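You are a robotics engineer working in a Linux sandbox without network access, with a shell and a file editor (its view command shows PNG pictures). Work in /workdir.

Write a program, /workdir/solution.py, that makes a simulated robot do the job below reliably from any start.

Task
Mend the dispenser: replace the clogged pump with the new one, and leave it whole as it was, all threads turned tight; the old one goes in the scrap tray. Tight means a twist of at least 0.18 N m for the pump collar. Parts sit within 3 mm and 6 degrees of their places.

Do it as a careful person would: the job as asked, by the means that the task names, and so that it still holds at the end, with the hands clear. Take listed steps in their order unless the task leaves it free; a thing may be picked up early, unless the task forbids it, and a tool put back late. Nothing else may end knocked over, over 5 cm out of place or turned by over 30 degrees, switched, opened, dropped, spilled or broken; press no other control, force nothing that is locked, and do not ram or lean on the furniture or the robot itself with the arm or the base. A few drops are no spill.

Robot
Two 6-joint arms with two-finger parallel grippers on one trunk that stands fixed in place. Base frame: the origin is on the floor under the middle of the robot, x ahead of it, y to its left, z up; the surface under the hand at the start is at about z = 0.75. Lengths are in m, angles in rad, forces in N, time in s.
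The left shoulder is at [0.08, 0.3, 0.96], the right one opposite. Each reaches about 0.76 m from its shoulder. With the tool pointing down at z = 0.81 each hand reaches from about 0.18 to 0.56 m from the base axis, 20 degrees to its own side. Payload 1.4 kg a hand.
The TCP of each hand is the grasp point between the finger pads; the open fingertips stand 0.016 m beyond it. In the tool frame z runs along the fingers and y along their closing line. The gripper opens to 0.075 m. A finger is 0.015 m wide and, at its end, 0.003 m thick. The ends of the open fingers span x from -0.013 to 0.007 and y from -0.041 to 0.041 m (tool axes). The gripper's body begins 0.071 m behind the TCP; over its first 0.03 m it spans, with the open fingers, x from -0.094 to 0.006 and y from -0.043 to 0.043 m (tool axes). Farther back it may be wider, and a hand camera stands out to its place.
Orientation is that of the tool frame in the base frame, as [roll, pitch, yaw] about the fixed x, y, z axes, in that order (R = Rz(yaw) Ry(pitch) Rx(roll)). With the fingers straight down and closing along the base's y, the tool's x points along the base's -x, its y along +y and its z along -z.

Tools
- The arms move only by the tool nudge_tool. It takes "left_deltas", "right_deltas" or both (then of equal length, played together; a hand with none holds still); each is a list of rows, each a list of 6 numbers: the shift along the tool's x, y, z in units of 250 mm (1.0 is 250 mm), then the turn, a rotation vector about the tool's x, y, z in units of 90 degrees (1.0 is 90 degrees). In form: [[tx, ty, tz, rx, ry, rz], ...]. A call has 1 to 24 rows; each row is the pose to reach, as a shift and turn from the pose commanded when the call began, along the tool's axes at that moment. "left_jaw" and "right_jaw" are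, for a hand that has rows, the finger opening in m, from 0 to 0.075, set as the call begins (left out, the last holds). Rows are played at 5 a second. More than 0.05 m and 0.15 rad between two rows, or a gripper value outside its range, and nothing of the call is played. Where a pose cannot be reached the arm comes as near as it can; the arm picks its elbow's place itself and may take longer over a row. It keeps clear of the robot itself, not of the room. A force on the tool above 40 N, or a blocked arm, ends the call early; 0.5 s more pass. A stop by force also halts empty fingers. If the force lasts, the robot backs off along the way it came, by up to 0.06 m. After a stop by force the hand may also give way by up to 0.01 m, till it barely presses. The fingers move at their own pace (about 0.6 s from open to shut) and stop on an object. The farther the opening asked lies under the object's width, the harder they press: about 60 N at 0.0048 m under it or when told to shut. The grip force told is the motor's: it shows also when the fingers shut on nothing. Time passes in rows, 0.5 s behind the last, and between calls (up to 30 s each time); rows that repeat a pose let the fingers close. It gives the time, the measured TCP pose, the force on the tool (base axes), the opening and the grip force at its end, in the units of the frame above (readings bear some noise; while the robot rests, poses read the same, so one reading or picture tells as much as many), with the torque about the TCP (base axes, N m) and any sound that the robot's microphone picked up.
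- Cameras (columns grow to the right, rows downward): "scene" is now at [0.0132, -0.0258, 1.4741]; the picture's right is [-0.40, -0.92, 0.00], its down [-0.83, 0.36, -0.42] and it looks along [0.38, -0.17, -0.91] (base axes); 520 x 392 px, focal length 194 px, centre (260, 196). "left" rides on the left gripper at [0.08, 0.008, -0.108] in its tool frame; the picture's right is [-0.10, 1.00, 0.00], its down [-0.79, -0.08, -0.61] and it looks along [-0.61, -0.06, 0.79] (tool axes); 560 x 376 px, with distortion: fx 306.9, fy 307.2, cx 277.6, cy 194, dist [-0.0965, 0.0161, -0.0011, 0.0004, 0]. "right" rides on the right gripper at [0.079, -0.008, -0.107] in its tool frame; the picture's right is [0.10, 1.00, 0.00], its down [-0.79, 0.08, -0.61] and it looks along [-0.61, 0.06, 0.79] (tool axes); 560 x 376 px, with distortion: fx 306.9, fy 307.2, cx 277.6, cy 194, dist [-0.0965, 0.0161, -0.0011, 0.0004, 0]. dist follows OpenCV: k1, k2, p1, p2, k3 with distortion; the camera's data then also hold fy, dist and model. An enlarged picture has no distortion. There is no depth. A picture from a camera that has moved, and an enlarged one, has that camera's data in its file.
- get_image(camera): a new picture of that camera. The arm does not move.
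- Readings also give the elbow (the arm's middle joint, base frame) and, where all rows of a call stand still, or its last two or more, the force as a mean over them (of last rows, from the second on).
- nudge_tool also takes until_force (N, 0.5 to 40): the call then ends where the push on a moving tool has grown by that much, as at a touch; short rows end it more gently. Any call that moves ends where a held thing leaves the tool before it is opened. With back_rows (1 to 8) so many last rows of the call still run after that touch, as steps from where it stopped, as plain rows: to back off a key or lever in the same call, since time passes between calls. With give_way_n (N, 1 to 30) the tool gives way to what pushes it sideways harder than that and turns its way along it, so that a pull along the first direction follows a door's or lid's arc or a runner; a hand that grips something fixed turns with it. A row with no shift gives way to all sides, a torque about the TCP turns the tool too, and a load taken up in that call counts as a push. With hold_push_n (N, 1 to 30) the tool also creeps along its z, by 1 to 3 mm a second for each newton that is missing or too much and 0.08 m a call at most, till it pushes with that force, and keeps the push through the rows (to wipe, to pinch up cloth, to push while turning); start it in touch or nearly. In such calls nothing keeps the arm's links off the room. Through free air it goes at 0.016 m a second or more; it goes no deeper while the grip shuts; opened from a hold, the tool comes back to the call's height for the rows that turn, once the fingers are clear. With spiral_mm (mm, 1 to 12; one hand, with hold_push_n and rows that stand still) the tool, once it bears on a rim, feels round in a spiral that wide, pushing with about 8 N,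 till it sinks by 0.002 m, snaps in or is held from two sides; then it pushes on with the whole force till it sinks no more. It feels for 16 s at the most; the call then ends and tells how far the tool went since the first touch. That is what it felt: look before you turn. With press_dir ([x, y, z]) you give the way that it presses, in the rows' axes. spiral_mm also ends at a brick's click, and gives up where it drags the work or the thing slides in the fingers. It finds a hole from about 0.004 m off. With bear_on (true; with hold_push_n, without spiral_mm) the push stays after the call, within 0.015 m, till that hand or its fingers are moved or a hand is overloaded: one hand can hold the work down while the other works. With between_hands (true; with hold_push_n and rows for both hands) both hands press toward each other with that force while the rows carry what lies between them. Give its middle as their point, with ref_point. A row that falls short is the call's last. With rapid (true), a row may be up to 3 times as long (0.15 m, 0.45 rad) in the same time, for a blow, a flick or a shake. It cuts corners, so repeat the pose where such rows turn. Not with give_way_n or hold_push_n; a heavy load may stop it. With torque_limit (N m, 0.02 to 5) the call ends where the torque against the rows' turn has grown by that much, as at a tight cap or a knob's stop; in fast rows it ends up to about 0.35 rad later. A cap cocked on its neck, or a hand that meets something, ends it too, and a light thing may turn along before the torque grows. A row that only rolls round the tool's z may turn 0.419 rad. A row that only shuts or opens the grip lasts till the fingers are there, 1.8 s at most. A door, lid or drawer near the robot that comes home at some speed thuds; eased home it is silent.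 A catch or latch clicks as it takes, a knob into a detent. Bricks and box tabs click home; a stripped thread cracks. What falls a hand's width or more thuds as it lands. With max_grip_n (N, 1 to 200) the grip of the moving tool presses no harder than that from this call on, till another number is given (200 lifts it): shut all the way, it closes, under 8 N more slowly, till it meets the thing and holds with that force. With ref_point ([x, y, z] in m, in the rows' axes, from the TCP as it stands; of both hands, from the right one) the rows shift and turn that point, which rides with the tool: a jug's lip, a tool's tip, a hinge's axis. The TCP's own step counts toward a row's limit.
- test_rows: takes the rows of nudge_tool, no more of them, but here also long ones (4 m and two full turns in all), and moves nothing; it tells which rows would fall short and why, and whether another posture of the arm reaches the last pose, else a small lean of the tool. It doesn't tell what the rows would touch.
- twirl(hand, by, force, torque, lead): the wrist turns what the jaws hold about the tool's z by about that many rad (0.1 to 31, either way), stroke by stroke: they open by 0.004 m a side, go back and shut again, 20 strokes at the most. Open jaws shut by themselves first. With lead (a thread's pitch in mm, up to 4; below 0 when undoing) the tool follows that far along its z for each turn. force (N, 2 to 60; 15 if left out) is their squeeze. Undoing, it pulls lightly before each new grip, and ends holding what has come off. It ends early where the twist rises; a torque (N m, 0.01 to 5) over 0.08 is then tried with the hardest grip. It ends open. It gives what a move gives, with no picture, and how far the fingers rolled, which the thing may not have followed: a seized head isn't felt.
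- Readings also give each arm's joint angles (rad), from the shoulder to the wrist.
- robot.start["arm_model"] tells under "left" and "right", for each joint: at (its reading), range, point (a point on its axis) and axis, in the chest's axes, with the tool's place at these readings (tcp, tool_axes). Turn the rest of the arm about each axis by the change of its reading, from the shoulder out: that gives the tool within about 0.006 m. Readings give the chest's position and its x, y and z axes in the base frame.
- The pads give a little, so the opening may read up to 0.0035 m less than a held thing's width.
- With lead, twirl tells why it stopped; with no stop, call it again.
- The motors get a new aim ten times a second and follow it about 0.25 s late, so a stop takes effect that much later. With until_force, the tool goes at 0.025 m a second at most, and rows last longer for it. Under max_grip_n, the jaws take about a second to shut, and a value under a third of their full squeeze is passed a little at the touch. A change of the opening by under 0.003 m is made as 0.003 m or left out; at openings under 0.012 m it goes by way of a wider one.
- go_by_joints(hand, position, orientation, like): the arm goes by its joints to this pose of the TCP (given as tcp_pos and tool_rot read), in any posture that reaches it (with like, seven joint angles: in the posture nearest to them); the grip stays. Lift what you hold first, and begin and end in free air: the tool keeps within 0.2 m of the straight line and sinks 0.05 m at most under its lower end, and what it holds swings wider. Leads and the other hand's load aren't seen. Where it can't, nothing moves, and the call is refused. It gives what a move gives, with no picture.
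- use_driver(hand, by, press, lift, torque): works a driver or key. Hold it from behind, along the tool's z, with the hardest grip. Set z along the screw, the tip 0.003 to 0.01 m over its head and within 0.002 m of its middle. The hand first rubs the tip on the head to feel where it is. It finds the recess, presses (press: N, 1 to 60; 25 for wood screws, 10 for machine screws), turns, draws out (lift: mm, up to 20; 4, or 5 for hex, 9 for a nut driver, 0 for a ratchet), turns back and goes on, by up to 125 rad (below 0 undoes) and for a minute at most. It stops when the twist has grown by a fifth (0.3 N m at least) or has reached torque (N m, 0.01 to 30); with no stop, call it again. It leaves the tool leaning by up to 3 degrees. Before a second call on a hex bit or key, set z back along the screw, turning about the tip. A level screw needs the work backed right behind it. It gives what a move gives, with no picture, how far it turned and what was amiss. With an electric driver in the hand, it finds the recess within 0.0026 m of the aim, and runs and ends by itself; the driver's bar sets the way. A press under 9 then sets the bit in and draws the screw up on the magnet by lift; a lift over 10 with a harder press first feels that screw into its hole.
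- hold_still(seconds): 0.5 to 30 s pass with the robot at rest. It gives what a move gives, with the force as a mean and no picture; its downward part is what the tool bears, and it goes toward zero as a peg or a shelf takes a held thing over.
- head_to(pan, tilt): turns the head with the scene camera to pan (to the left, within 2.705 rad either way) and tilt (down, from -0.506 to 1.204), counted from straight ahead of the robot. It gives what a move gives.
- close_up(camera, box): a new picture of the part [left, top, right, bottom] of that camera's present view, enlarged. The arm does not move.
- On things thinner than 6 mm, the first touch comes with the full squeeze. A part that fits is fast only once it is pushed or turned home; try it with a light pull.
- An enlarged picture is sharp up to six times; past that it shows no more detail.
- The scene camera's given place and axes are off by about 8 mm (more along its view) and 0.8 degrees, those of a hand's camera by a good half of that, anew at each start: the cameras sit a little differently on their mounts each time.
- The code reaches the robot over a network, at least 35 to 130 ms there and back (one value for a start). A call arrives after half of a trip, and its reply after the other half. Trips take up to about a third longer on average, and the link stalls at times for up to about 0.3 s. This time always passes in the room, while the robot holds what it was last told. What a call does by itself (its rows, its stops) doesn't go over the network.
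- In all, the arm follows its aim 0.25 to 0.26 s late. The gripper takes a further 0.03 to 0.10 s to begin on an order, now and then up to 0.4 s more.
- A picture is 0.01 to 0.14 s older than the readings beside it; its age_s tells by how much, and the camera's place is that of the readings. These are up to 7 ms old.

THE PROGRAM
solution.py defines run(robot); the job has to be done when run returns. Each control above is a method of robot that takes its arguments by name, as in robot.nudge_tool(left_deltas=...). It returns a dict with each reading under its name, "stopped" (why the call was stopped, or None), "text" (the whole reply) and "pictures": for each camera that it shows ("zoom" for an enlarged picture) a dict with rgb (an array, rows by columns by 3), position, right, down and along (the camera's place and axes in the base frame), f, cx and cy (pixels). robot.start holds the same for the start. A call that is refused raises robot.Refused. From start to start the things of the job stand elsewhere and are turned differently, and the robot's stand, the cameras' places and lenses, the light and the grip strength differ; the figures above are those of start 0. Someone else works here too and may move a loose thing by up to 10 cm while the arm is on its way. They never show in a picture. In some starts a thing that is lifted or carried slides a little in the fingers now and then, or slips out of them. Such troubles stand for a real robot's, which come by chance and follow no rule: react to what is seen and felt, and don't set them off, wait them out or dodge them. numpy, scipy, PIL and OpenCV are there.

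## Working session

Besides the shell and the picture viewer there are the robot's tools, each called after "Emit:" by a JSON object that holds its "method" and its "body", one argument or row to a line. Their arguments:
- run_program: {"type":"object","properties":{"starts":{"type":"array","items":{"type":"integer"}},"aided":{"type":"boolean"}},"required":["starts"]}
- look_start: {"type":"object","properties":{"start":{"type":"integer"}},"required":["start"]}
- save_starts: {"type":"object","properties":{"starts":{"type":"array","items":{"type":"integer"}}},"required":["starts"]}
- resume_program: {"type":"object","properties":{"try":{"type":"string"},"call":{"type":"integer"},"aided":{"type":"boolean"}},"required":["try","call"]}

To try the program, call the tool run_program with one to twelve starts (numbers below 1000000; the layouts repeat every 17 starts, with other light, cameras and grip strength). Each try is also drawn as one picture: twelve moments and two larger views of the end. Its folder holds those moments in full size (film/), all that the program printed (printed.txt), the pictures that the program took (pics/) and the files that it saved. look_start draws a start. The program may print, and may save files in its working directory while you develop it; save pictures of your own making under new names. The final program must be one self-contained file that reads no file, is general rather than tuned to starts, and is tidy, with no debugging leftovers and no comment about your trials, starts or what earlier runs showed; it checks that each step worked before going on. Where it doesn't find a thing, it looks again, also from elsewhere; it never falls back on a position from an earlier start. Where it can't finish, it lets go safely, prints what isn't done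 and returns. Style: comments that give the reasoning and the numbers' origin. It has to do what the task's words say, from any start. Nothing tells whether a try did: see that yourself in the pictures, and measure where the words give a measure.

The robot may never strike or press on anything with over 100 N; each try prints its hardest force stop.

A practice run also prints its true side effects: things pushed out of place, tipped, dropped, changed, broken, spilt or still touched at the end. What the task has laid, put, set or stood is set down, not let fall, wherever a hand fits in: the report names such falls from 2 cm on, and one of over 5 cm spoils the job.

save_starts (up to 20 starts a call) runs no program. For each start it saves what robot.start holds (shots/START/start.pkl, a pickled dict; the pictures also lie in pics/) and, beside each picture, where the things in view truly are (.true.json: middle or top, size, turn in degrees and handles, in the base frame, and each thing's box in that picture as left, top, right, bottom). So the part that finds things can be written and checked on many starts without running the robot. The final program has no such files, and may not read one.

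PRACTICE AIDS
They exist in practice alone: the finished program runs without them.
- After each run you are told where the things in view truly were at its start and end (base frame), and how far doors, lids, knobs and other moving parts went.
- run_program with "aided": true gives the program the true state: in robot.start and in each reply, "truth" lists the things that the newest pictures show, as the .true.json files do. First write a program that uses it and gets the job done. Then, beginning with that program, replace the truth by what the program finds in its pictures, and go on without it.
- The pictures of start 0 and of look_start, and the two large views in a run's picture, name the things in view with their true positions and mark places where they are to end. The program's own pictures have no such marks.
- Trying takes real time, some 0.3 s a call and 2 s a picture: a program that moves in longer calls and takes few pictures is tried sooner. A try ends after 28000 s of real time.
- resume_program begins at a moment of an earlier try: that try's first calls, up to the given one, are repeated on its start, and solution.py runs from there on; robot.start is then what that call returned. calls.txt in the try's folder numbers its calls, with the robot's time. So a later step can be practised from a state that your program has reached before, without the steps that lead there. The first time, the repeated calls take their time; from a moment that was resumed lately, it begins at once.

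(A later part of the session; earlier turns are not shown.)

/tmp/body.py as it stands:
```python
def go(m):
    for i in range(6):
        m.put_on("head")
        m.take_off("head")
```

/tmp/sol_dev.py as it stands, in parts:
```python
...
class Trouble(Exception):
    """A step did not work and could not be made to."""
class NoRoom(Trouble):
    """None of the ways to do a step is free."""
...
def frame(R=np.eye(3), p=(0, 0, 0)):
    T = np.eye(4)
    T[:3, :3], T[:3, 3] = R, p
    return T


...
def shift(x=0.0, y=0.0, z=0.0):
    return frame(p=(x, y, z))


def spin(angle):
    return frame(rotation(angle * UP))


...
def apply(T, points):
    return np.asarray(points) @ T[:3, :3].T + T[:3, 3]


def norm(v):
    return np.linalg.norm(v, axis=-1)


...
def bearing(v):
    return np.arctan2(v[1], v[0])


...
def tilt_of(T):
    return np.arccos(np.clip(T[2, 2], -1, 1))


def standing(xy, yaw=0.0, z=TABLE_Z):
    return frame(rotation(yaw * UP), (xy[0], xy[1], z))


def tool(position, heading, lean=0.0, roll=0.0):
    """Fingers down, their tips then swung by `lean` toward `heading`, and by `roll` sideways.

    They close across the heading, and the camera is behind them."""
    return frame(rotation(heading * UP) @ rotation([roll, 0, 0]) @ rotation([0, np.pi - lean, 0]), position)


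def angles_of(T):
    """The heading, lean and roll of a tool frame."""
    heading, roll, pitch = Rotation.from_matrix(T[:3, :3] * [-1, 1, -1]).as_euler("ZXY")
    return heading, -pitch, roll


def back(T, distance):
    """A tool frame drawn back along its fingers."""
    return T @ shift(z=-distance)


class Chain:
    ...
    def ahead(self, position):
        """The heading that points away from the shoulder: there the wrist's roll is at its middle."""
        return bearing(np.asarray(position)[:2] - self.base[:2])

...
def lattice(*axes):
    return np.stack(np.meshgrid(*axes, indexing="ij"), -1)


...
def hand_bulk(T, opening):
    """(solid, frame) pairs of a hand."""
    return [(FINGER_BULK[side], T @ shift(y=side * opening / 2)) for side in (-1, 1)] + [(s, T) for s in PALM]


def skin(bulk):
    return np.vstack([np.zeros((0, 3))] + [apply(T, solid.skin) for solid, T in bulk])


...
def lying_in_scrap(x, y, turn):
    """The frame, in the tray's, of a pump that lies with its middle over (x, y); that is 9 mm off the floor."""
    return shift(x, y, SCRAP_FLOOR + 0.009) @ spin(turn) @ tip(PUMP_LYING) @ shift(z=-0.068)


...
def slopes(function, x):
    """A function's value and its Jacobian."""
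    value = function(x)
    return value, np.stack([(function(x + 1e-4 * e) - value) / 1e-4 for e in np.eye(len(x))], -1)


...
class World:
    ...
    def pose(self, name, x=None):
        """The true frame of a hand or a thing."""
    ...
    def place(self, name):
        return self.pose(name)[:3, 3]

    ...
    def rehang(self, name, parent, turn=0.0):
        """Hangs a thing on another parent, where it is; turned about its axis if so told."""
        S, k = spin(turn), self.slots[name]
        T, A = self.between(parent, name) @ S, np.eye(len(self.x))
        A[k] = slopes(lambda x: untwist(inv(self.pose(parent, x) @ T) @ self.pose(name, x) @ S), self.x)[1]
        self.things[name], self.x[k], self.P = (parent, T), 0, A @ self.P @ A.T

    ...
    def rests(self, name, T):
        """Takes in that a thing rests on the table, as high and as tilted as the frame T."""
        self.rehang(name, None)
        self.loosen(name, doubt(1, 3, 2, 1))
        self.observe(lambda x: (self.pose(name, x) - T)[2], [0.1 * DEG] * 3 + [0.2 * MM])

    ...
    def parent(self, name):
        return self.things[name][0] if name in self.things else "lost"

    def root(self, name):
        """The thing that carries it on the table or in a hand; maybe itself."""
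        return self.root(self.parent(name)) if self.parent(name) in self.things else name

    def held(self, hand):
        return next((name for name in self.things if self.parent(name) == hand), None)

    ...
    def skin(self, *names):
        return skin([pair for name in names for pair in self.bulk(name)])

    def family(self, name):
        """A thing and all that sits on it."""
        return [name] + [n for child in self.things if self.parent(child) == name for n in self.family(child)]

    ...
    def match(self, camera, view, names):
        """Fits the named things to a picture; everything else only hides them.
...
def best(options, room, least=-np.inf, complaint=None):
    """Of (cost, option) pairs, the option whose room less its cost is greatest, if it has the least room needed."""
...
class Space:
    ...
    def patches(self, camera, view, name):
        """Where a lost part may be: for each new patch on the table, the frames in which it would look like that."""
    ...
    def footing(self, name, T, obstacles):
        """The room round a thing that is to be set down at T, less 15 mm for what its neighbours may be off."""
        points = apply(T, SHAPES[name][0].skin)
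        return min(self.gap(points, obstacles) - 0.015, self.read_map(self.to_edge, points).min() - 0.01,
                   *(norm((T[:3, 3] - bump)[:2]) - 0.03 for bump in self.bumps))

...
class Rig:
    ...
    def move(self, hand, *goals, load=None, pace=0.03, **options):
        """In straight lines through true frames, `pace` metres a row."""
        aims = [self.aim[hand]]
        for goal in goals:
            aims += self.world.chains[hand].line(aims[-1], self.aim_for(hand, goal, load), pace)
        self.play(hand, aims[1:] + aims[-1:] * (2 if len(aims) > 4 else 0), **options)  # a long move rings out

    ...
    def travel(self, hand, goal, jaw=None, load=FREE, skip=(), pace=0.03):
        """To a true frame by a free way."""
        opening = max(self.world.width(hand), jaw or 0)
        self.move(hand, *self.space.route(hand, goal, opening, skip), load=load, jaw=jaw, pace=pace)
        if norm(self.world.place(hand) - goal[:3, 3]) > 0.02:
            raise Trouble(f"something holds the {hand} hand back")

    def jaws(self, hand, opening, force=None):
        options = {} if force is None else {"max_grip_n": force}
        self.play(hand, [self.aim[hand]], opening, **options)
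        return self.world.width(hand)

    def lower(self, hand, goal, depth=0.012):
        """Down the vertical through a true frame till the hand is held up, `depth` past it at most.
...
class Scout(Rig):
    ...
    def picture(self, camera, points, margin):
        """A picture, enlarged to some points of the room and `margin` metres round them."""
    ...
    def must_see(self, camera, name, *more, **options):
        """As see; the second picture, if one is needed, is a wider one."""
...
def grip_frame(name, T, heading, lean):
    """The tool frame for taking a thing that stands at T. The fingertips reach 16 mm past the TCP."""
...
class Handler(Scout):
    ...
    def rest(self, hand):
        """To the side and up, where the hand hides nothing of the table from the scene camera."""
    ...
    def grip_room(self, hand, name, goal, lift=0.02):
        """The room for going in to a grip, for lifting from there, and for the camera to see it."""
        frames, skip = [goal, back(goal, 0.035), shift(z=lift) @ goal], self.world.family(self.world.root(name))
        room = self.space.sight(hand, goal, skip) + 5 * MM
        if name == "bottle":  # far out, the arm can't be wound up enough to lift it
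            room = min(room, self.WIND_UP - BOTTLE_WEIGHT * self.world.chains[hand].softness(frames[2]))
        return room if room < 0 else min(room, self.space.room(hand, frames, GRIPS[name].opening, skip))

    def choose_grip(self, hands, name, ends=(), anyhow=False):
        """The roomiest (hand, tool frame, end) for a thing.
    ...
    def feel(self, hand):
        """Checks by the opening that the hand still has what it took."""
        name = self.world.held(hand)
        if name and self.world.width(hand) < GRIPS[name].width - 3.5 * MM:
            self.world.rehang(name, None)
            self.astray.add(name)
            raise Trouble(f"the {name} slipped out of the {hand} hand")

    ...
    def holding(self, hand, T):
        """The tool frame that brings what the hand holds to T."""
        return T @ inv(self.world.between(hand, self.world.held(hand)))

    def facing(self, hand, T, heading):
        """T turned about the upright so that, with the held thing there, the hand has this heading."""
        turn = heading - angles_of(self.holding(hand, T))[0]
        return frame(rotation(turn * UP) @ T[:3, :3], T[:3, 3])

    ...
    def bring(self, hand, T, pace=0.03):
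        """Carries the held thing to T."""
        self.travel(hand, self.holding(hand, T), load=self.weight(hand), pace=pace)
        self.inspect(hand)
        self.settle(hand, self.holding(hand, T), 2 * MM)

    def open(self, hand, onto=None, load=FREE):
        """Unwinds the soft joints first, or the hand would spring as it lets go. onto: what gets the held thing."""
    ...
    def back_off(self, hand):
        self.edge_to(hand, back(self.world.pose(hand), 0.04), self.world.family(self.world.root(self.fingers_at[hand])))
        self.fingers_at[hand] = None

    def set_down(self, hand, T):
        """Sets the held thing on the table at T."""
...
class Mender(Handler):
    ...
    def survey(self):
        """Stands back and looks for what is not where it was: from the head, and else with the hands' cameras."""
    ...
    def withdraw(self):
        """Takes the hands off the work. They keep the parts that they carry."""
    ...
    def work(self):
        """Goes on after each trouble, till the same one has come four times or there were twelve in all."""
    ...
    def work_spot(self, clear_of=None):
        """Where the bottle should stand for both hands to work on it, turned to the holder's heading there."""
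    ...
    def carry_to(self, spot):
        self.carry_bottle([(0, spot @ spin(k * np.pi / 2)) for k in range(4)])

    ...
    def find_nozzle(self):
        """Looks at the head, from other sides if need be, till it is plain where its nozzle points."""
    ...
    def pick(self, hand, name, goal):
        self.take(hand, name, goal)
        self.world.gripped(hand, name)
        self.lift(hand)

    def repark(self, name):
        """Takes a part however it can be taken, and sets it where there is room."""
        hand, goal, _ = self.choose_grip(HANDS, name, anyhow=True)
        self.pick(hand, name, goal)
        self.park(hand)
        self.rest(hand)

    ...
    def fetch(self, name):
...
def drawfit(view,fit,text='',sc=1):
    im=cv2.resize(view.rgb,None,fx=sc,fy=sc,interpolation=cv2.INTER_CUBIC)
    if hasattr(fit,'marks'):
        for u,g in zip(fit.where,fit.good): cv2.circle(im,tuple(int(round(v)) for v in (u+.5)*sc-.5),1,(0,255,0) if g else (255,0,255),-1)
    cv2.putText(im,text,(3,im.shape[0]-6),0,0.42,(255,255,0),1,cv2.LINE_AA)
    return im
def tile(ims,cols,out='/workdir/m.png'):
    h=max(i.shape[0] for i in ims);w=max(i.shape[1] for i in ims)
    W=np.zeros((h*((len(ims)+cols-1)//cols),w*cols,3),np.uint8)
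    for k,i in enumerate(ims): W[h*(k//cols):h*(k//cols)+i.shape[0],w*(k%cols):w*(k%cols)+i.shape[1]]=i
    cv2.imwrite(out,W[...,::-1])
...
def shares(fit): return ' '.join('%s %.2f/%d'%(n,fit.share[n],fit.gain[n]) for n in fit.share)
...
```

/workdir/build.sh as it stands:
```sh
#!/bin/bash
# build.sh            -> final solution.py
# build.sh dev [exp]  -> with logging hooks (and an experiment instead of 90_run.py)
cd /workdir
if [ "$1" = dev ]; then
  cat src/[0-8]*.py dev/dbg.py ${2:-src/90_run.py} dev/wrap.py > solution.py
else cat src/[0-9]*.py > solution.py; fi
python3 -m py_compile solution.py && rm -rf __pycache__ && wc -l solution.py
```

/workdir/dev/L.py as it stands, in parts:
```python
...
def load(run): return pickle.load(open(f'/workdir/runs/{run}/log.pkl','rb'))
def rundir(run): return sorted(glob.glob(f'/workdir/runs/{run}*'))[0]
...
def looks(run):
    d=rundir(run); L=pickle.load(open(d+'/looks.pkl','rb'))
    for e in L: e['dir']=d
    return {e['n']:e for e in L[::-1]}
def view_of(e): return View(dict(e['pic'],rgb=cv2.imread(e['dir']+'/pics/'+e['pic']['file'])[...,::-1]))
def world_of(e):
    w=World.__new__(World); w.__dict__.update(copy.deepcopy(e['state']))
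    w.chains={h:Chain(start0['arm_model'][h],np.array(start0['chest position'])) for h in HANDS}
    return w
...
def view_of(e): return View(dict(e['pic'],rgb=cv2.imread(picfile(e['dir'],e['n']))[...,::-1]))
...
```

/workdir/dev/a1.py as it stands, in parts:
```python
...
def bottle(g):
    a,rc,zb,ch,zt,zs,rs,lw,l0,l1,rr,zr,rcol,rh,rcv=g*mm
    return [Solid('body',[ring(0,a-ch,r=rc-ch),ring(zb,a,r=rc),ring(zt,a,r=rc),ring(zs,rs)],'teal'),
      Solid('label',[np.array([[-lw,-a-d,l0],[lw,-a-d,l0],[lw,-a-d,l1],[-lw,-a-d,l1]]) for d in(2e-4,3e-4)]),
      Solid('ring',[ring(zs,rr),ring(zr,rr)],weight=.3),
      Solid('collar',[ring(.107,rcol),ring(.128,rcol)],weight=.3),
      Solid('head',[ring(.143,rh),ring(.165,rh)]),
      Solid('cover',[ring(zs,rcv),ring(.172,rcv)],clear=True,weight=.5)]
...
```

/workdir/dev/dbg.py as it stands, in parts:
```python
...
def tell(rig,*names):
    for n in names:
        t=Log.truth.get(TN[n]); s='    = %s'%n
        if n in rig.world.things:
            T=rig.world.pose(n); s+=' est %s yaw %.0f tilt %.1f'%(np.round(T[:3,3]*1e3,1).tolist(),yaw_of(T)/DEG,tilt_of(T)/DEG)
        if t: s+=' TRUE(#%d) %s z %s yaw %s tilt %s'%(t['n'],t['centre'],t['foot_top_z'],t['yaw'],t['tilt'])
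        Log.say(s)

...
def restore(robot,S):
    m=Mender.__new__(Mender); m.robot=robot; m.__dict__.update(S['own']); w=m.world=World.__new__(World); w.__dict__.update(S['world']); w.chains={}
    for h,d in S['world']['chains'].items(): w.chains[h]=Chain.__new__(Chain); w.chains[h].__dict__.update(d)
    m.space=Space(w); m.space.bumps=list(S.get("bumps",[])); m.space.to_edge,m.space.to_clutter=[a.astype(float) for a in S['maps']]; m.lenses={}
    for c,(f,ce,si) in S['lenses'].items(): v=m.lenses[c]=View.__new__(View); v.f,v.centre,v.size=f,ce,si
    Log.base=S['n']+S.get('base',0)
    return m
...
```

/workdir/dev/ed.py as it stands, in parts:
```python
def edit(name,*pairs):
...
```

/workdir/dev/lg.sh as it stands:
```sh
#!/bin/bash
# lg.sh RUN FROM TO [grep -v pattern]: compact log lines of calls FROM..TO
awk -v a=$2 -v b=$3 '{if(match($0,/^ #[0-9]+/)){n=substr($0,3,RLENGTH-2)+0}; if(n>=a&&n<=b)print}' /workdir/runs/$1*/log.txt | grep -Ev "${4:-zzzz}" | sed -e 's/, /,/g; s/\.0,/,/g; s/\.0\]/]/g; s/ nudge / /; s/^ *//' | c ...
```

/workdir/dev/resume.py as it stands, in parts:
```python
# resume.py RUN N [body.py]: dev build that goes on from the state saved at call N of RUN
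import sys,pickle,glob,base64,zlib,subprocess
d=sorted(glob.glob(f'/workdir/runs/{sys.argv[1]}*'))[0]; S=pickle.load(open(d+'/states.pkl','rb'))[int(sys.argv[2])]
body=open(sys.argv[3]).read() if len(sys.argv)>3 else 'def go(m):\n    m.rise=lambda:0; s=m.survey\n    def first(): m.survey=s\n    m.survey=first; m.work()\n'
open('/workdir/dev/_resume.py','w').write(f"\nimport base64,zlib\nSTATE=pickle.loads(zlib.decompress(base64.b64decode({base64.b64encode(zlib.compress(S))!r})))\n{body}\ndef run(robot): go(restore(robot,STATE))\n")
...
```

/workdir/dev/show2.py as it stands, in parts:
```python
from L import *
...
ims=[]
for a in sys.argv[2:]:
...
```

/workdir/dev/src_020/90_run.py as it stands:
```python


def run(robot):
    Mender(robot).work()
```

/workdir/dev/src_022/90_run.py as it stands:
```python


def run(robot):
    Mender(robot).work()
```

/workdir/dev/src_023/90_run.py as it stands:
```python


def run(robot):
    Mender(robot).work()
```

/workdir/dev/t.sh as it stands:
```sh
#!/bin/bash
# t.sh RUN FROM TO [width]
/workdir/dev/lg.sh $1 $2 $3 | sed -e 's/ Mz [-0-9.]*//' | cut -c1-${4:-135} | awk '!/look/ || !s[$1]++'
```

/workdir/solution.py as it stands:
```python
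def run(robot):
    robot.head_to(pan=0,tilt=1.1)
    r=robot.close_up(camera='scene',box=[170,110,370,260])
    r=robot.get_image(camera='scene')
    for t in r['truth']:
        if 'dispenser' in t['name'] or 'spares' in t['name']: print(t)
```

```bash
cd /workdir && dev/t.sh 033_start76 296 316 130; cd dev; SC=0.8 python3 show2.py 2 033_start76:315 033_start76:302 | cut -c1-300
```

```text
#296 look right x1.2 z2 0 scrap 0.00/-26
#297 t427 r 2x[-7.5,-21.7,42.4,-0.3,-1.1,-0.9]  p [323.7,-419.4,800.2] F [-0.1,0.2,1.5] w 7.6 g 35 
#298 look right x1.5 z2 0 old pump 0.93/83
#299 t428 r 1x[1.5,-2.4,1.3,0.4,0.3,0.1]  p [321,-416.9,798.3] F [1.4,-2.5,-1.6] w 7.6 g 36 
#300 look right x1.2 z2 3 scrap 0.89/61
#301 t429 r 2x[-0.6,2.1,3.9,0.4,-0.6,0.1]  p [320.3,-417.1,797.5] F [-1.9,1.3,1] w 7.6 g 35 
#302 t430 r 2x[-1,3.2,3.8,-0.3,-0.4,0]  p [323.2,-416.7,793.4] F [-1.3,0.4,1.5] w 7.6 g 35 
#303 t431 r 2x[-1.3,0.2,3.8,-0.2,0,-0.1]  p [325.2,-417.8,789.1] F [1.5,-2,-0.6] w 7.6 g 35 
#304 t432 r 2x[-0.3,-1.8,4.1,0.5,0.4,-0.1]  p [322.9,-416.4,786] F [-0.6,0.9,0.2] w 7.6 g 36 
#305 t433 r 2x[-1.7,0.6,3.7,-0.1,-0.1,-0.2]  p [322.8,-416.2,781.5] F [0.1,-0.1,0] w 7.6 g 36 
#306 t434 r 2x[-1.9,0.6,3.7,-0.2,-0.2,-0.1]  p [322.7,-416.6,777.9] F [-0.3,0.5,-0.2] w 7.6 g 35 
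#307 t435 r 2x[-1.5,0.7,3.7,-0.3,-0.2,-0.1]  p [323.5,-418.5,775.7] F [-0.7,1.3,3.5] w 7.6 g 35 
#308 t436 r 2x[0.4,-0,4.2,0.2,-0,0.1]  p [324.6,-416.7,775.4] F [-1.6,-0.4,5.9] w 7.6 g 35 
#309 t437 r 2x[-1.4,-1.2,3.8,0.1,-0,0.3]  p [324.3,-416.9,775.2] F [-0.1,-0.8,5.2] w 7.6 g 34 
LOWER 0.7
#310 t438 r 2x[3.6,1,-10.8,-0.2,0.5,-0.2]  p [324,-416,776.2] F [0.7,-0.1,1.4] w 7.6 g 35 
#311 t439 r 1x[0,0,0,0,0,0] {'right_jaw': 0.024} p [323.9,-416.1,776.2] F [0.1,-0.8,0.3] w 23.6 g 0 
#313 t441 r 7x[-0.3,-0.7,-41.1,0.1,0.2,0.1]  p [323.4,-423.5,811.6] F [-0.8,0.3,-0.1] w 23.6 g 0 
#314 t442 r 2x[-1.1,-0.1,-30.2,0,0,0]  p [323.8,-432.9,840.9] F [-0.4,1,-1.6] w 23.6 g 0 
#315 look right x1.6 z2 1 scrap 0.95/72 old pump 0.00/0
>> withdraw  @315 t442
!! TROUBLE the old pump is not to be seen in the scrap tray [('scrap_old_pump',1890)]
#316 t450 l 1x[-0.2,1.8,-0,-0.1,-0,-0.3]  p [260.2,421.2,1002.5] F [1.6,0.2,1.2] w 48.3 g 0 
033_start76:315 [(72, 0.95), (72, 0.95), (72, 0.95), (72, 0.95), (72, 0.95), (72, 0.95)]Traceback (most recent call last):
  File "/workdir/dev/show2.py", line 6, in <module>
    if not E: ims.append(cv2.imread(picfile(d,int(n)))[...,::-1].copy()); continue
                                    ~~~~~~~^^^^^^^^^^
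  File "/workdir/dev/L.py", line 24, in picfile
    return _files[d][n]
           ~~~~~~~~~^^^
KeyError: 302
```

```bash
cd /workdir/dev && sed -n '427,458p' ../runs/033_start76/log.txt | awk '{printf "%s/%s ", $8,$11}'; cat > /tmp/b.py <<'E'
from L import *
d=rundir('033_start76'); E=[dict(e,dir=d) for e in pickle.load(open(d+'/looks.pkl','rb')) if e['n']==315]
e=E[0]; v=view_of(e); w=world_of(e); ims=[]
sigma = np.array([2 * MM, 0.01, 0.012, 8 * DEG, DEG, DEG])
for turn in (0,180):
    w.put('old pump','scrap',lying_in_scrap(0,0,turn*DEG),sigma); f,b=w.match('right',v,['scrap','old pump']); ims.append(drawfit(v,f,shares(f)))
tile(ims,2)
E
PYTHONPATH=.:$PYTHONPATH python3 /tmp/b.py
```

```text
0.95/72/0.00/0 0.95/72/0.00/0 0.95/72/0.00/0 0.95/72/0.00/0 0.95/72/0.07/-2 0.95/70/0.16/-9 0.95/70/0.17/-12 0.95/72/0.10/-12 0.95/72/0.11/-14 0.95/72/0.07/-13 0.95/72/0.44/5 0.95/72/0.23/-5 0.95/72/0.15/-13 0.95/72/0.19/-5 0.95/72/0.40/8 0.95/72/0.07/-14 0.95/72/0.05/-14 0.95/72/0.32/0 0.95/72/0.18/-7 0.95/72/0.21/-6 0.95/72/0.10/-11 0.95/71/0.18/-9 0.95/70/0.15/-11 0.95/70/0.13/-14 0.95/71/0.12/-6 0.95/72/0.00/-2 0.95/72/0.00/0 0.95/72/0.00/0 0.95/72/0.00/0 0.95/72/0.00/0 0.95/72/0.00/0 / 
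```

View /workdir/m.png

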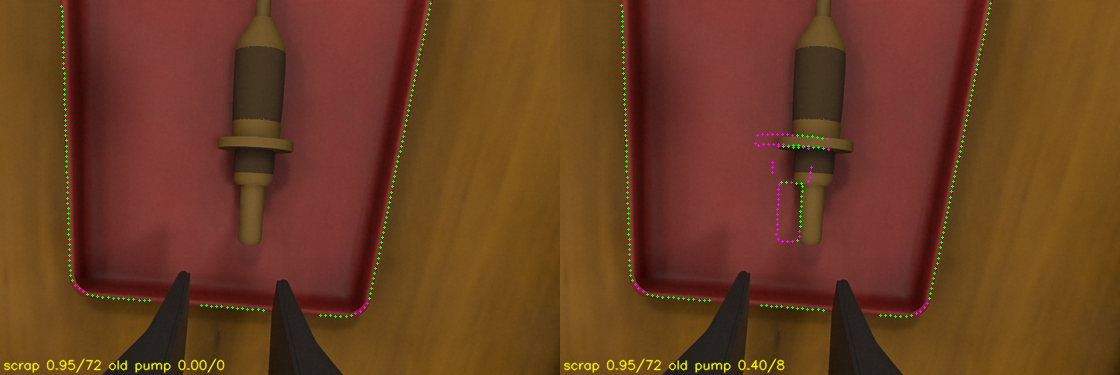

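```bash
cd /workdir/dev && rm -rf src_033 && cp -r ../src src_033 && cat > /tmp/e.py <<'E'
from ed import edit
edit('20','''(18, 94.5, 59.5, 10), colour="red", creases=[1])],''','''(18, 94.5, 59.5, 10), colour="red", creases=[1],
                   clear=True)],''',
 ('def resting(name, T):','def lying_in_scrap'),'''def bulk_at(name, T):
    return [(solid, T) for solid in SHAPES[name]]


def resting(name, T):
    """The frame T raised or lowered so that the thing touches the table."""
    return shift(z=TABLE_Z - skin(bulk_at(name, T))[:, 2].min()) @ T


def tumbled(T):
    return tilt_of(T) > 45 * DEG


def rest_tilts(name):
    """The tilts in which a thing can rest on the table, the handiest first."""
    return [PUMP_LYING] if "pump" in name else [0.0] if name == "bottle" else [0.0, np.pi / 2, np.pi]


''',
 ('def attitudes(name):',None),'''def attitudes(name):
    """The ways in which a part can come to rest after a fall, each as a turned frame."""
    for tilt in rest_tilts(name):
        lying = 0 < tilt < np.pi
        rolls = (23, 157) if lying and name == "head" else (0,)  # the head rolls till its nozzle touches
        for heading in range(0, 360, 15 if "pump" in name else 30) if lying else (0,):
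            yield from (spin(heading * DEG) @ tip(tilt) @ spin(roll * DEG) for roll in rolls)
''')
edit('40','''    def rehang(self, name, parent, turn=0.0):
        """Hangs a thing on another parent, where it is; turned about its axis if so told."""
        S, k = spin(turn), self.slots[name]
''','''    def rehang(self, name, parent, S=np.eye(4)):
        """Hangs a thing on another parent, where it is; or moved by S in its own frame."""
        k = self.slots[name]
''',
'        return [(solid, self.pose(name)) for solid in SHAPES[name]]','        return bulk_at(name, self.pose(name))',
'    def between(self, parent, name):','''    def height_doubt(self, name):
        J = slopes(lambda x: self.pose(name, x)[2, 3], self.x)[1]
        return np.sqrt(J @ self.P @ J)

    def between(self, parent, name):''')
edit('50','def patches(self, camera, view, name):','def patches(self, camera, view, name, turned):',
 '''the frames in which it would look like that."""''','''the frames in which it would look like that.

        turned: the attitudes that it may have."""''',
 'for T in attitudes(name):','for T in turned:',
 '[(solid, T) for solid in SHAPES[name]])','bulk_at(name, T))',
 'points = apply(T, SHAPES[name][0].skin)','points = skin(bulk_at(name, T))')
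edit('70','''things that have to be looked for
''','''things that have to be looked for
        self.fallen = set()  # parts that may not be upright any more
''',
 'world.match(camera, view, world.family(world.root(name)))','world.match(camera, view, world.family(name))',
 'places = self.space.patches(camera, overview, name)','places = self.space.patches(camera, overview, name, list(attitudes(name)) if name in self.fallen else [tip(0)])',
 'skin([(solid, T) for T in frames for solid in SHAPES[name]])','skin([pair for T in frames for pair in bulk_at(name, T)])',
 '''            if z and norm((last - world.pose(parent))[:2, 3]) < 0.04:
                view = self.picture(camera, world.skin(*world.family(parent)), 0.03)
''','''            if z and norm((last - world.pose(parent))[:2, 3]) < 0.04 and (fit := self.see(camera, parent, margin=0.06)):
''','yield from ((view, parent, shift','yield from ((fit.view, parent, shift',
 '''        view = self.picture(camera, self.world.skin("scrap"), 0.01)
''','''        fit = self.see(camera, "scrap")
''','''[(view, "scrap", lying_in_scrap(0, y, turn * DEG), sigma) for turn in range(0, 360, 15)
''','''[(fit.view, "scrap", lying_in_scrap(0, y, turn * DEG), sigma) for turn in range(0, 360, 15) if fit
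''')
edit('80','''stands at T. The fingertips reach 16 mm past the TCP."""
''','''rests at T. The fingertips reach 16 mm past the TCP."""
    if tumbled(T):  # with the fingertips 6 mm past its axis; the head below its nozzle, a pump by its stem
        up = {"cover": 50, "collar": 9, "head": 4}.get(name, 127)
        return back(tool(apply(T, up * MM * UP), heading, lean), 0.01)
''',
 ('def ways_to_take(name, T, anyhow):','    round_about = '),'''def ways_to_right(name, T, anyhow):
    """As ways_to_take, for a part that lies on its side or stands on its top.

    Close to the table the hand can lean from -35 to 48 degrees, so one carry tips a part by nearly a right angle."""
    along = bearing(T[:3, 2])  # where its top points
    if tilt_of(T) > 135 * DEG:
        headings = np.arange(0, 360, 15) * DEG
        useful = [(heading, lean) for heading in headings for lean in (48, -35)]
    else:
        headings = along, along + np.pi
        # A pump is then held as if it had been taken from the side. Leaning back, a finger would meet the nozzle.
        useful = [(along, lean) for lean in {"old pump": (-14, -22), "new pump": (-30, -22), "head": ()}.get(name, (-35, -28))]
        useful += [(along + np.pi, lean) for lean in (48, 42) if "pump" not in name]
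    ways = [(0, way) for way in useful if anyhow or "pump" in name]
    ways += [(ROOMY, (heading, lean)) for heading in headings for lean in (48, 36, 24, 12, 0, -12, -24)
             if anyhow and (lean > 30 or name != "head")]
    return [(cost, heading, lean * DEG) for cost, (heading, lean) in ways]


def ways_to_take(name, T, anyhow):
    """(cost, heading, lean) of the grips on a thing that rests at T.

    anyhow: also those that serve only to set a part down again, in a better place or attitude."""
    if tumbled(T):
        return ways_to_right(name, T, anyhow)
''',
 '''            self.astray.add(name)
            raise Trouble(f"the {name} slipped''','''            self.astray.add(name)
            self.fallen.add(name)
            raise Trouble(f"the {name} slipped''',
 ('    def set_down(self, hand, T):',None),'''    def set_down(self, hand, T, settled=None):
        """Sets the held thing on the table at T. settled: the frame that it then tips into, if it does."""
        world, name = self.world, self.world.held(hand)
        self.bring(hand, shift(z=0.025 if name == "bottle" else 0.015) @ T, pace=0.015 if name == "bottle" else 0.03)
        slack = 0.004 + 3 * world.height_doubt(name)
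        if abs(self.lower(hand, self.holding(hand, T), slack + 0.004)) > slack:
            self.space.bumps.append(T[:3, 3])
            raise Trouble(f"the {name} does not rest on the table")
        self.feel(hand)
        self.open(hand)
        if settled is not None:
            world.rehang(name, None, inv(T) @ settled)
        world.rests(name, T if settled is None else settled)
        self.see(hand, name)
        self.back_off(hand)
        self.must_see(hand, name)
''')
edit('85','world.rehang("head", world.parent("head"), turn)','world.rehang("head", world.parent("head"), spin(turn))',
 '''            self.searches[name] += 1  # if it is lost a second time, the head's camera may have erred
''','''            self.searches[name] += 1  # if it is lost a second time, the head's camera may have erred
            if self.searches[name] > 1 or "pump" in name:
                self.fallen.add(name)
''',
 ('    def park(self, hand):','    def scrap_old_pump'),'''    def way_down(self, hand):
        """The handiest attitude in which the hand, at heading 0, can put its thing on the table.

        Returns the frames in which it is let go and in which it comes to rest. It may have to tip the last
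        14 degrees by itself, or to drop by a few millimetres where the fingertips stand out under it."""
        name = self.world.held(hand)
        upright, own = self.facing(hand, np.eye(4), 0), skin(hand_bulk(np.eye(4), GRIPS[name].opening))
        for tilt in rest_tilts(name):
            ways = []
            for side, off in lattice([1, -1], np.arange(-14, 15, 2) * DEG).reshape(-1, 2):
                T = resting(name, tip(side * tilt + off) @ upright)
                lean, low = angles_of(self.holding(hand, T))[1], apply(self.holding(hand, T), own)[:, 2].min()
                drop = max(TABLE_Z + 2 * MM - low, 0)
                if drop < 0.012 and lean > -40 * DEG:
                    ways.append((drop + 0.02 * abs(off), shift(z=drop) @ T, resting(name, tip(side * tilt) @ upright)))
            if ways:
                return min(ways, key=lambda way: way[0])[1:]
        raise NoRoom(f"the {name} can't be put down as it is held")

    def park(self, hand):
        """Puts the held thing on the table: the bottle close by, a part where it can be taken again beside that."""
        world, space, name = self.world, self.space, self.world.held(hand)
        bottle, (let_go, settled) = world.place("bottle"), self.way_down(hand)
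        places = lattice(np.arange(0.25, 0.52, 0.015), np.arange(-0.1, 0.55, 0.015)).reshape(-1, 2)
        places = places[norm(places - world.chains["left"].base[:2]) < 0.46]  # its reach, pointing down
        # The cover is tall, so it goes farther off and leaves the near room to the others.
        aside = {"bottle": 0, "cover": 0.27, "old pump": -0.14}.get(name, 0.14)
        grip = shift(*-self.holding(hand, settled)[:2, 3] * tumbled(settled))  # what lies is placed by where it is held
        options = [(0.05 * norm(xy - bottle[:2] - [0, aside]) + 0.02 * (aside > 0 and xy[1] < bottle[1] + 0.06)
                    + 2 * MM * abs(off), (xy, world.chains[hand].ahead(xy) + off))
                   for xy in places for off in np.arange(-80, 81, 20) * DEG]
        obstacles = space.obstacles(world.family(hand))
        at = lambda option, T: standing(*option, z=0) @ grip @ T

        def worth(option):
            T = at(option, settled)
            room = space.footing(name, T, obstacles)
            if room >= 0:
                room = min(room, self.grip_room(hand, name, self.holding(hand, at(option, let_go)), 0.06 if aside else 0.02))
            if room >= 0 and tumbled(T):
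                room = min(room, max(self.grip_room(self.hand_for(name), name, grip_frame(name, T, heading, lean), skip=HANDS)
                                     for cost, heading, lean in ways_to_right(name, T, True) if not cost))
            return room

        option = best(options, worth, 0, f"there is no room to put the {name} down")
        self.set_down(hand, at(option, let_go), at(option, settled))

    @staticmethod
    def hand_for(name):
        return "right" if name == "old pump" else "left"

''',
 '''            self.pick("right", "old pump", self.choose_grip(["right"], "old pump")[1])
''','''            self.fetch("old pump")
''',
 '''            self.carry_to(self.work_spot(name)) if other == "bottle" else self.repark(other)
''','''            if other == "bottle":
                self.carry_to(self.work_spot(name))
            else:
                self.repark(other)
''',
 '''        world, ends = self.world, []
        if name == "head":  # best''','''        """Takes a part with a grip that serves for the next step, after setting it right if need be."""
        world, hand, ends = self.world, self.hand_for(name), []
        if name == "head":  # best''',
 '''        for _ in range(4):
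            try:
                if name == "head":
                    self.find_nozzle()
                return self.pick("left", name, self.choose_grip(["left"], name, ends)[1])
            except NoRoom:
                if world.held("left") or world.parent(name):''','''        for _ in range(7):
            try:
                if name == "head" and not tumbled(world.pose(name)):
                    self.find_nozzle()
                return self.pick(hand, name, self.choose_grip([hand], name, ends)[1])
            except NoRoom:
                if world.held(hand) or world.parent(name):''')
edit('80','''    def grip_room(self, hand, name, goal, lift=0.02):
        """The room for going in to a grip, for lifting from there, and for the camera to see it."""
        frames, skip = [goal, back(goal, 0.035), shift(z=lift) @ goal], self.world.family(self.world.root(name))
''','''    def grip_room(self, hand, name, goal, lift=0.02, skip=()):
        """The room for going in to a grip, for lifting from there, and for the camera to see it."""
        frames, skip = [goal, back(goal, 0.035), shift(z=lift) @ goal], [*skip, *self.world.family(self.world.root(name))]
''')
E
cat ed.py; PYTHONPATH=.:$PYTHONPATH python3 /tmp/e.py; cd ..; ./build.sh dev; grep -n '^>>' runs/033_start83/log.txt | awk '{printf "%s ", $0}' | cut -c1-1500
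```

```text
def edit(name,*pairs):
    import glob
    p=glob.glob(f'/workdir/src/{name}*')[0]; s=open(p).read()
    for a,b in zip(pairs[::2],pairs[1::2]):
        if isinstance(a,tuple):
            i=s.index(a[0]); j=s.index(a[1],i+1) if a[1] else len(s); s=s[:i]+b+s[j:]
        else:
            assert s.count(a)==1,(name,s.count(a),a); s=s.replace(a,b)
    open(p,'w').write(s)
2321 solution.py
3:>> survey  @2 t3 7:>> locate scene scrap @7 t9 27:>> locate scene spares @10 t9 47:>> locate scene bottle @13 t9 73:>> take_off cover @19 t32 74:>> steady  @19 t32 75:>> carry_bottle  @19 t32 96:>> set_down right @39 t64 164:>> park left @97 t131 165:>> set_down left @97 t131 183:>> take_off head @114 t151 184:>> find_nozzle  @114 t151 210:>> park left @133 t172 211:>> set_down left @133 t172 227:>> take_off collar @148 t191 228:>> unscrew  @148 t191 323:>> park left @241 t343 324:>> set_down left @241 t343 340:>> scrap_old_pump  @256 t362 342:>> release  @257 t365 446:>> put_on new pump @301 t431 447:>> steady  @301 t431 465:>> fetch new pump @317 t454 481:>> way_on new pump @332 t472 532:>> check_seat new pump @376 t515 545:>> put_on collar @380 t515 546:>> fetch collar @380 t515 562:>> way_on collar @395 t534 600:>> screw_on  @430 t567 741:>> check_seat collar @571 t741 752:>> put_on head @575 t741 753:>> fetch head @575 t741 754:>> find_nozzle  @575 t741 772:>> way_on head @590 t761 807:>> aim_nozzle  @618 t792 808:>> find_nozzle  @618 t792 812:>> check_seat head @619 t792 823:>> put_on cover @623 t792 824:>> fetch cover @623 t792 838:>> way_on cover @636 t810 885:>> check_seat cover @672 t850 897:>> release  @677 t857 903:>> carry_bottle  @683 t871 921:>> set_down right @700 t894 
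```

```bash
cd /workdir/dev && cat > /tmp/e.py <<'E'
from ed import edit
edit('20','''PUMP_LYING = 83.6 * DEG  # from upright, when it lies on its flange and the end of its tube
''','''PUMP_LYING = 83.6 * DEG  # from upright, when it lies on its flange and the end of its tube
HEAD_ROLL = 23 * DEG  # on its side, the head rolls till its nozzle touches the table
''','''(23, 157) if lying and name == "head" else (0,)  # the head rolls till its nozzle touches''','''(HEAD_ROLL, np.pi - HEAD_ROLL) if lying and name == "head" else (0,)''','spin(roll * DEG) for roll in rolls','spin(roll) for roll in rolls')
edit('85','''                    ways.append((drop + 0.02 * abs(off), shift(z=drop) @ T, resting(name, tip(side * tilt) @ upright)))
''','''                    settled = tip(side * tilt) @ (spin(side * HEAD_ROLL) if 0 < tilt < np.pi else upright)
                    ways.append((drop + 0.02 * abs(off), shift(z=drop) @ T, resting(name, settled)))
''','''        grip = shift(*-self.holding(hand, settled)[:2, 3] * tumbled(settled))  # what lies is placed by where it is held
''','','''        at = lambda option, T: standing(*option, z=0) @ grip @ T
''','''        to_grip = shift(*-self.holding(hand, let_go)[:2, 3])
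        at = lambda option, T: standing(*option, z=0) @ to_grip @ T
''')
E
PYTHONPATH=.:$PYTHONPATH python3 /tmp/e.py
cat > drop.py <<'E'
def drop(m,name,xy,z,lean,hand='left',heading=None):
    w=m.world
    if w.held(hand)!=name: m.fetch(name)
    h=w.chains[hand].ahead(xy)+(heading or 0)*DEG
    m.travel(hand,tool([*xy,TABLE_Z+z],h,lean*DEG)); m.jaws(hand,.075); m.jaws(hand,0)
    with suppress(Trouble): m.feel(hand)
    m.fingers_at[hand]=None; m.move(hand,shift(z=.05)@w.pose(hand)); m.jaws(hand,.06)
def onward(m):
    m.rise=lambda:0; m.withdraw(); m.work()
E
cat drop.py > /tmp/body.py; cat >> /tmp/body.py <<'E'
def go(m):
    drop(m,'cover',(.30,.05),.14,35)
    drop(m,'head',(.33,.2),.10,60)
    drop(m,'collar',(.28,.32),.10,60)
    m.withdraw()
    try: m.survey()
    except Trouble as t: print(t)
    for n in ('cover','head','collar'): tell(m,n)
E
python3 resume.py 033_start83 301 /tmp/body.py; grep -n "self.fallen\|bumps" dbg.py
```

```text
2341 solution.py
033_start83 call 301
70:    return dict(world=w,own=own,bumps=m.space.bumps,maps=(m.space.to_edge.astype(np.float16),m.space.to_clutter.astype(np.float16)),lenses={c:(v.f,v.centre,v.size) for c,v in m.lenses.items()},n=Log.n)
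74:    m.space=Space(w); m.space.bumps=list(S.get("bumps",[])); m.space.to_edge,m.space.to_clutter=[a.astype(float) for a in S['maps']]; m.lenses={}
```

```bash
cd /workdir/dev && sed -i "s/m=Mender.__new__(Mender); m.robot=robot;/m=Mender.__new__(Mender); m.robot=robot; m.fallen=set();/" dbg.py && python3 resume.py 033_start83 301 /tmp/body.py
```

```text
2341 solution.py
033_start83 call 301
```

Emit:
{"method": "resume_program", "body": {
  "try": "033_start83",
  "call": 301,
  "aided": true
}}

```text
start 83: the program ran to its end; ended at 506 s after 58 calls; force stops 0; side effects: disp collar is still touched; picture: runs/035_start83/film.png
truly, at the start (base frame, m): hand wash dispenser middle [0.394, 0.18, 0.81], turned -31.0 degrees; new pump middle [0.465, 0.445, 0.826], turned -74.0 degrees; pump head middle [0.392, 0.176, 0.904], turned -31.0 degrees; pump collar middle [0.394, 0.18, 0.867], turned -31.0 degrees; dust cover middle [0.394, 0.18, 0.884], turned -31.0 degrees; clogged pump middle [0.394, 0.18, 0.839], turned -31.0 degrees; disp scrap top [0.43, -0.233, 0.754], turned -79.0 degrees; scrap tray middle [0.43, -0.233, 0.759], turned -79.0 degrees; green spares tray middle [0.465, 0.445, 0.793], turned -74.0 degrees; leaflet middle [0.68, 0.179, 0.883], turned -86.0 degrees; fresh wet wipe middle [0.69, -0.241, 0.76], its own corners [[0.614, -0.222, 0.76], [0.615, -0.26, 0.76], [0.765, -0.26, 0.76], [0.764, -0.222, 0.76]], 65% lying open; pack of wet wipes middle [0.69, -0.242, 0.759]; crumpled wet wipe middle [0.644, -0.126, 0.762], its own corners [[0.578, -0.087, 0.778], [0.61, -0.163, 0.753], [0.68, -0.18, 0.77], [0.669, -0.083, 0.753]], 54% lying open; dish cloth middle [0.593, -0.542, 0.751], its own corners [[0.498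, -0.443, 0.751], [0.493, -0.631, 0.751], [0.681, -0.638, 0.751], [0.687, -0.45, 0.751]], 100% lying open; plastic basket middle [0.723, -0.193, 0.788], turned -90.0 degrees; folded wet wipe middle [0.758, -0.12, 0.755], its own corners [[0.725, -0.082, 0.753], [0.724, -0.082, 0.753], [0.725, -0.083, 0.754], [0.726, -0.082, 0.754]], 27% lying open
truly, at the end (base frame, m): hand wash dispenser middle [0.369, 0.152, 0.81], turned -48.0 degrees; new pump middle [0.465, 0.445, 0.826], turned -74.0 degrees; pump head middle [0.272, 0.255, 0.759], turned 69.0 degrees; pump collar middle [0.327, 0.301, 0.826], turned -37.0 degrees; dust cover middle [0.286, 0.064, 0.777], turned -134.0 degrees; clogged pump middle [0.427, -0.233, 0.764], turned -174.0 degrees; disp scrap top [0.43, -0.233, 0.754], turned -79.0 degrees; green spares tray middle [0.465, 0.445, 0.793], turned -74.0 degrees; scrap tray middle [0.43, -0.233, 0.759], turned -79.0 degrees; leaflet middle [0.68, 0.179, 0.883], turned -86.0 degrees; dish cloth middle [0.593, -0.542, 0.751], its own corners [[0.498, -0.443, 0.751], [0.493, -0.631, 0.751], [0.681, -0.638, 0.751], [0.687, -0.45, 0.751]], 100% lying open
truly, parts that move: spray bottle trigger turns from 0 (shut) to 20 (open) degrees: -0 at the start, -0 to -0 on the way, -0 at the end
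and, *self.space.route(hand, goal, opening, skip), load=load, jaw=jaw, pace=pace)
    ~~~~~~~~~^^^^^^^^^^^^^^^^^^^^^^^^^^^^^^^^^^^^^^^^^^^^^^^^^^^^^^^^^^^^^^^^^^^^^^^^^^^^^^^^^^^
  File "solution.py", line 1151, in move
    self.play(hand, aims[1:] + aims[-1:] * (2 if len(aims) > 4 else 0), **options)  # a long move rings out
    ~~~~~~~~~^^^^^^^^^^^^^^^^^^^^^^^^^^^^^^^^^^^^^^^^^^^^^^^^^^^^^^^^^^^^^^^^^^^^^
  File "solution.py", line 1131, in play
    raise Trouble(f"the {hand} hand was stopped: {reply['stopped'] or 'out of reach'}")
<run_path>.Trouble: the left hand was stopped: out of reach
```

```bash
cd /workdir/dev && sed -i "s/drop(m,'collar',(.28,.32),.10,60)/drop(m,'collar',(.40,.30),.12,75)/" /tmp/body.py && python3 resume.py 033_start83 301 /tmp/body.py
```

```text
2341 solution.py
033_start83 call 301
```

Emit:
{"method": "resume_program", "body": {
  "try": "033_start83",
  "call": 301,
  "aided": true
}}

```text
start 83: the program ran to its end; ended at 522 s after 69 calls; force stops 0; side effects: none; picture: runs/036_start83/film.png
truly, at the start (base frame, m): hand wash dispenser middle [0.394, 0.18, 0.81], turned -31.0 degrees; new pump middle [0.465, 0.445, 0.826], turned -74.0 degrees; pump head middle [0.392, 0.176, 0.904], turned -31.0 degrees; pump collar middle [0.394, 0.18, 0.867], turned -31.0 degrees; dust cover middle [0.394, 0.18, 0.884], turned -31.0 degrees; clogged pump middle [0.394, 0.18, 0.839], turned -31.0 degrees; disp scrap top [0.43, -0.233, 0.754], turned -79.0 degrees; scrap tray middle [0.43, -0.233, 0.759], turned -79.0 degrees; green spares tray middle [0.465, 0.445, 0.793], turned -74.0 degrees; leaflet middle [0.68, 0.179, 0.883], turned -86.0 degrees; fresh wet wipe middle [0.69, -0.241, 0.76], its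 own corners [[0.614, -0.222, 0.76], [0.615, -0.26, 0.76], [0.765, -0.26, 0.76], [0.764, -0.222, 0.76]], 65% lying open; pack of wet wipes middle [0.69, -0.242, 0.759]; crumpled wet wipe middle [0.644, -0.126, 0.762], its own corners [[0.578, -0.087, 0.778], [0.61, -0.163, 0.753], [0.68, -0.18, 0.77], [0.669, -0.083, 0.753]], 54% lying open; dish cloth middle [0.593, -0.542, 0.751], its own corners [[0.498, -0.443, 0.751], [0.493, -0.631, 0.751], [0.681, -0.638, 0.751], [0.687, -0.45, 0.751]], 100% lying open; plastic basket middle [0.723, -0.193, 0.788], turned -90.0 degrees; folded wet wipe middle [0.758, -0.12, 0.755], its own corners [[0.725, -0.082, 0.753], [0.724, -0.082, 0.753], [0.725, -0.083, 0.754], [0.726, -0.082, 0.754]], 27% lying open
truly, at the end (base frame, m): hand wash dispenser middle [0.37, 0.155, 0.81], turned -52.0 degrees; new pump middle [0.465, 0.445, 0.826], turned -74.0 degrees; pump head middle [0.256, 0.223, 0.761], turned -119.0 degrees; pump collar middle [0.298, 0.307, 0.76], turned -46.0 degrees; dust cover middle [0.322, 0.033, 0.789], turned -97.0 degrees; clogged pump middle [0.427, -0.233, 0.764], turned -174.0 degrees; disp scrap top [0.43, -0.233, 0.754], turned -79.0 degrees; green spares tray middle [0.465, 0.445, 0.793], turned -74.0 degrees; scrap tray middle [0.43, -0.233, 0.759], turned -79.0 degrees; dish cloth middle [0.593, -0.542, 0.751], its own corners [[0.498, -0.443, 0.751], [0.493, -0.631, 0.751], [0.681, -0.638, 0.751], [0.687, -0.45, 0.751]], 100% lying open
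```

```bash
cd /workdir && grep -E '^    = |^!!|^>> (locate|survey)|Error' runs/036*/log.txt | cut -c1-200
```

```text
    = head est [369.3, 301.0, 750.4] yaw -53 tilt 0.0 TRUE(#21) [0.364, 0.297, 0.761] z [0.75, 0.772] yaw -53.0 tilt 0
    = bottle est [369.3, 155.4, 750.1] yaw -48 tilt 0.1 TRUE(#21) [0.37, 0.156, 0.81] z [0.75, 0.871] yaw -54.0 tilt 0
!! TROUBLE None []
>> survey  @58 t512
>> locate scene collar @66 t515
    = collar est [294.0, 310.0, 750.0] yaw -115 tilt 0.0 TRUE(#67) [0.298, 0.307, 0.76] z [0.75, 0.771] yaw -46.0 tilt 0
>> locate scene head @67 t515
    = head est [255.0, 222.8, 750.4] yaw -112 tilt 0.0 TRUE(#68) [0.256, 0.223, 0.761] z [0.75, 0.772] yaw -119.0 tilt 0
>> locate scene cover @68 t515
    = cover est [318.1, 34.0, 750.0] yaw -98 tilt 0.0 TRUE(#69) [0.322, 0.033, 0.789] z [0.75, 0.828] yaw -97.0 tilt 0
    = bottle est [366.8, 156.5, 750.1] yaw -49 tilt 0.1 TRUE(#69) [0.37, 0.155, 0.81] z [0.75, 0.871] yaw -52.0 tilt 0
    = spares est [463.3, 449.3, 750.0] yaw 16 tilt 0.0 TRUE(#69) [0.465, 0.445, 0.793] z [0.75, 0.836] yaw -74.0 tilt 0
    = scrap est [425.7, -237.4, 750.0] yaw 100 tilt 0.0 TRUE(#69) [0.43, -0.233, 0.759] z [0.75, 0.768] yaw -79.0 tilt 0
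    = cover est [318.1, 34.0, 750.0] yaw -98 tilt 0.0 TRUE(#69) [0.322, 0.033, 0.789] z [0.75, 0.828] yaw -97.0 tilt 0
    = head est [255.5, 222.9, 750.4] yaw -112 tilt 0.0 TRUE(#69) [0.256, 0.223, 0.761] z [0.75, 0.772] yaw -119.0 tilt 0
    = collar est [294.6, 310.3, 750.0] yaw -115 tilt 0.0 TRUE(#69) [0.298, 0.307, 0.76] z [0.75, 0.771] yaw -46.0 tilt 0
```

```bash
cd /workdir/dev && cat >> drop.py <<'E'
def topple(m,name,tilt):
    global rest_tilts,ways_to_take
    keep=rest_tilts,ways_to_take; T=m.world.pose(name)
    if name=='head' and not tumbled(T): m.find_nozzle()
    ways=[(0,bearing(T[:3,2]),48*DEG)] if tumbled(T) else [w for w in ways_to_take(name,T,True) if abs(w[2]-46*DEG)<.01]
    ways_to_take=lambda *a:ways; rest_tilts=lambda n:[tilt]
    try: m.repark(name)
    finally: rest_tilts,ways_to_take=keep
    m.fallen.add(name); tell(m,name)
E
cat drop.py > /tmp/body.py; cat >> /tmp/body.py <<'E'
def go(m):
    for n in ('cover','head','collar'):
        topple(m,n,np.pi/2)
    m.survey()
E
python3 resume.py 033_start83 301 /tmp/body.py
```

```text
2346 solution.py
033_start83 call 301
```

Emit:
{"method": "resume_program", "body": {
  "try": "033_start83",
  "call": 301,
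  "aided": true
}}

```text
start 83: the program ran to its end; ended at 496 s after 52 calls; force stops 0; side effects: disp head is still touched; picture: runs/037_start83/film.png
truly, at the start (base frame, m): hand wash dispenser middle [0.394, 0.18, 0.81], turned -31.0 degrees; new pump middle [0.465, 0.445, 0.826], turned -74.0 degrees; pump head middle [0.392, 0.176, 0.904], turned -31.0 degrees; pump collar middle [0.394, 0.18, 0.867], turned -31.0 degrees; dust cover middle [0.394, 0.18, 0.884], turned -31.0 degrees; clogged pump middle [0.394, 0.18, 0.839], turned -31.0 degrees; disp scrap top [0.43, -0.233, 0.754], turned -79.0 degrees; scrap tray middle [0.43, -0.233, 0.759], turned -79.0 degrees; green spares tray middle [0.465, 0.445, 0.793], turned -74.0 degrees; leaflet middle [0.68, 0.179, 0.883], turned -86.0 degrees; fresh wet wipe middle [0.69, -0.241, 0.76], its own corners [[0.614, -0.222, 0.76], [0.615, -0.26, 0.76], [0.765, -0.26, 0.76], [0.764, -0.222, 0.76]], 65% lying open; pack of wet wipes middle [0.69, -0.242, 0.759]; crumpled wet wipe middle [0.644, -0.126, 0.762], its own corners [[0.578, -0.087, 0.778], [0.61, -0.163, 0.753], [0.68, -0.18, 0.77], [0.669, -0.083, 0.753]], 54% lying open; dish cloth middle [0.593, -0.542, 0.751], its own corners [[0.498, -0.443, 0.751], [0.493, -0.631, 0.751], [0.681, -0.638, 0.751], [0.687, -0.45, 0.751]], 100% lying open; plastic basket middle [0.723, -0.193, 0.788], turned -90.0 degrees; folded wet wipe middle [0.758, -0.12, 0.755], its own corners [[0.725, -0.082, 0.753], [0.724, -0.082, 0.753], [0.725, -0.083, 0.754], [0.726, -0.082, 0.754]], 27% lying open
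truly, at the end (base frame, m): hand wash dispenser middle [0.37, 0.156, 0.81], turned -54.0 degrees; new pump middle [0.465, 0.445, 0.826], turned -74.0 degrees; pump head middle [0.363, 0.297, 0.78], turned -53.0 degrees; pump collar middle [0.428, 0.255, 0.76], turned -31.0 degrees; dust cover middle [0.326, 0.381, 0.776], turned 13.0 degrees; clogged pump middle [0.427, -0.233, 0.764], turned -174.0 degrees; disp scrap top [0.43, -0.233, 0.754], turned -79.0 degrees; green spares tray middle [0.465, 0.445, 0.793], turned -74.0 degrees; leaflet middle [0.68, 0.179, 0.883], turned -86.0 degrees; scrap tray middle [0.43, -0.233, 0.759], turned -79.0 degrees; dish cloth middle [0.593, -0.542, 0.751], its own corners [[0.498, -0.443, 0.751], [0.493, -0.631, 0.751], [0.681, -0.638, 0.751], [0.687, -0.45, 0.751]], 100% lying open
 2337, in go
    topple(m,n,np.pi/2)
    ~~~~~~^^^^^^^^^^^^^
  File "solution.py", line 2332, in topple
    try: m.repark(name)
         ~~~~~~~~^^^^^^
  File "solution.py", line 2291, in g
    r=f(self,*a,**k)
  File "solution.py", line 2024, in repark
    self.park(hand)
    ~~~~~~~~~^^^^^^
  File "solution.py", line 2291, in g
    r=f(self,*a,**k)
  File "solution.py", line 1915, in park
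    option = best(options, worth, 0, f"there is no room to put the {name} down")
  File "solution.py", line 928, in best
    raise NoRoom(complaint)
<run_path>.NoRoom: there is no room to put the head down
```

```bash
cd /workdir && grep -E '^    = (cov|head|coll)|^!!|^>> (locate|survey|set_down)|Error|LOWER' runs/037*/log.txt | cut -c1-200
```

```text
>> set_down left @16 t448
LOWER -8.7
    = cover est [336.7, 348.7, 777.0] yaw -166 tilt 90.0 TRUE(#35) [0.326, 0.381, 0.776] z [0.743, 0.809] yaw 13.0 tilt 90
    = cover est [336.7, 348.7, 777.0] yaw -166 tilt 90.0 TRUE(#35) [0.326, 0.381, 0.776] z [0.743, 0.809] yaw 13.0 tilt 90
    = head est [368.4, 300.8, 750.4] yaw -53 tilt 0.0 TRUE(#38) [0.364, 0.297, 0.761] z [0.75, 0.772] yaw -53.0 tilt 0
```

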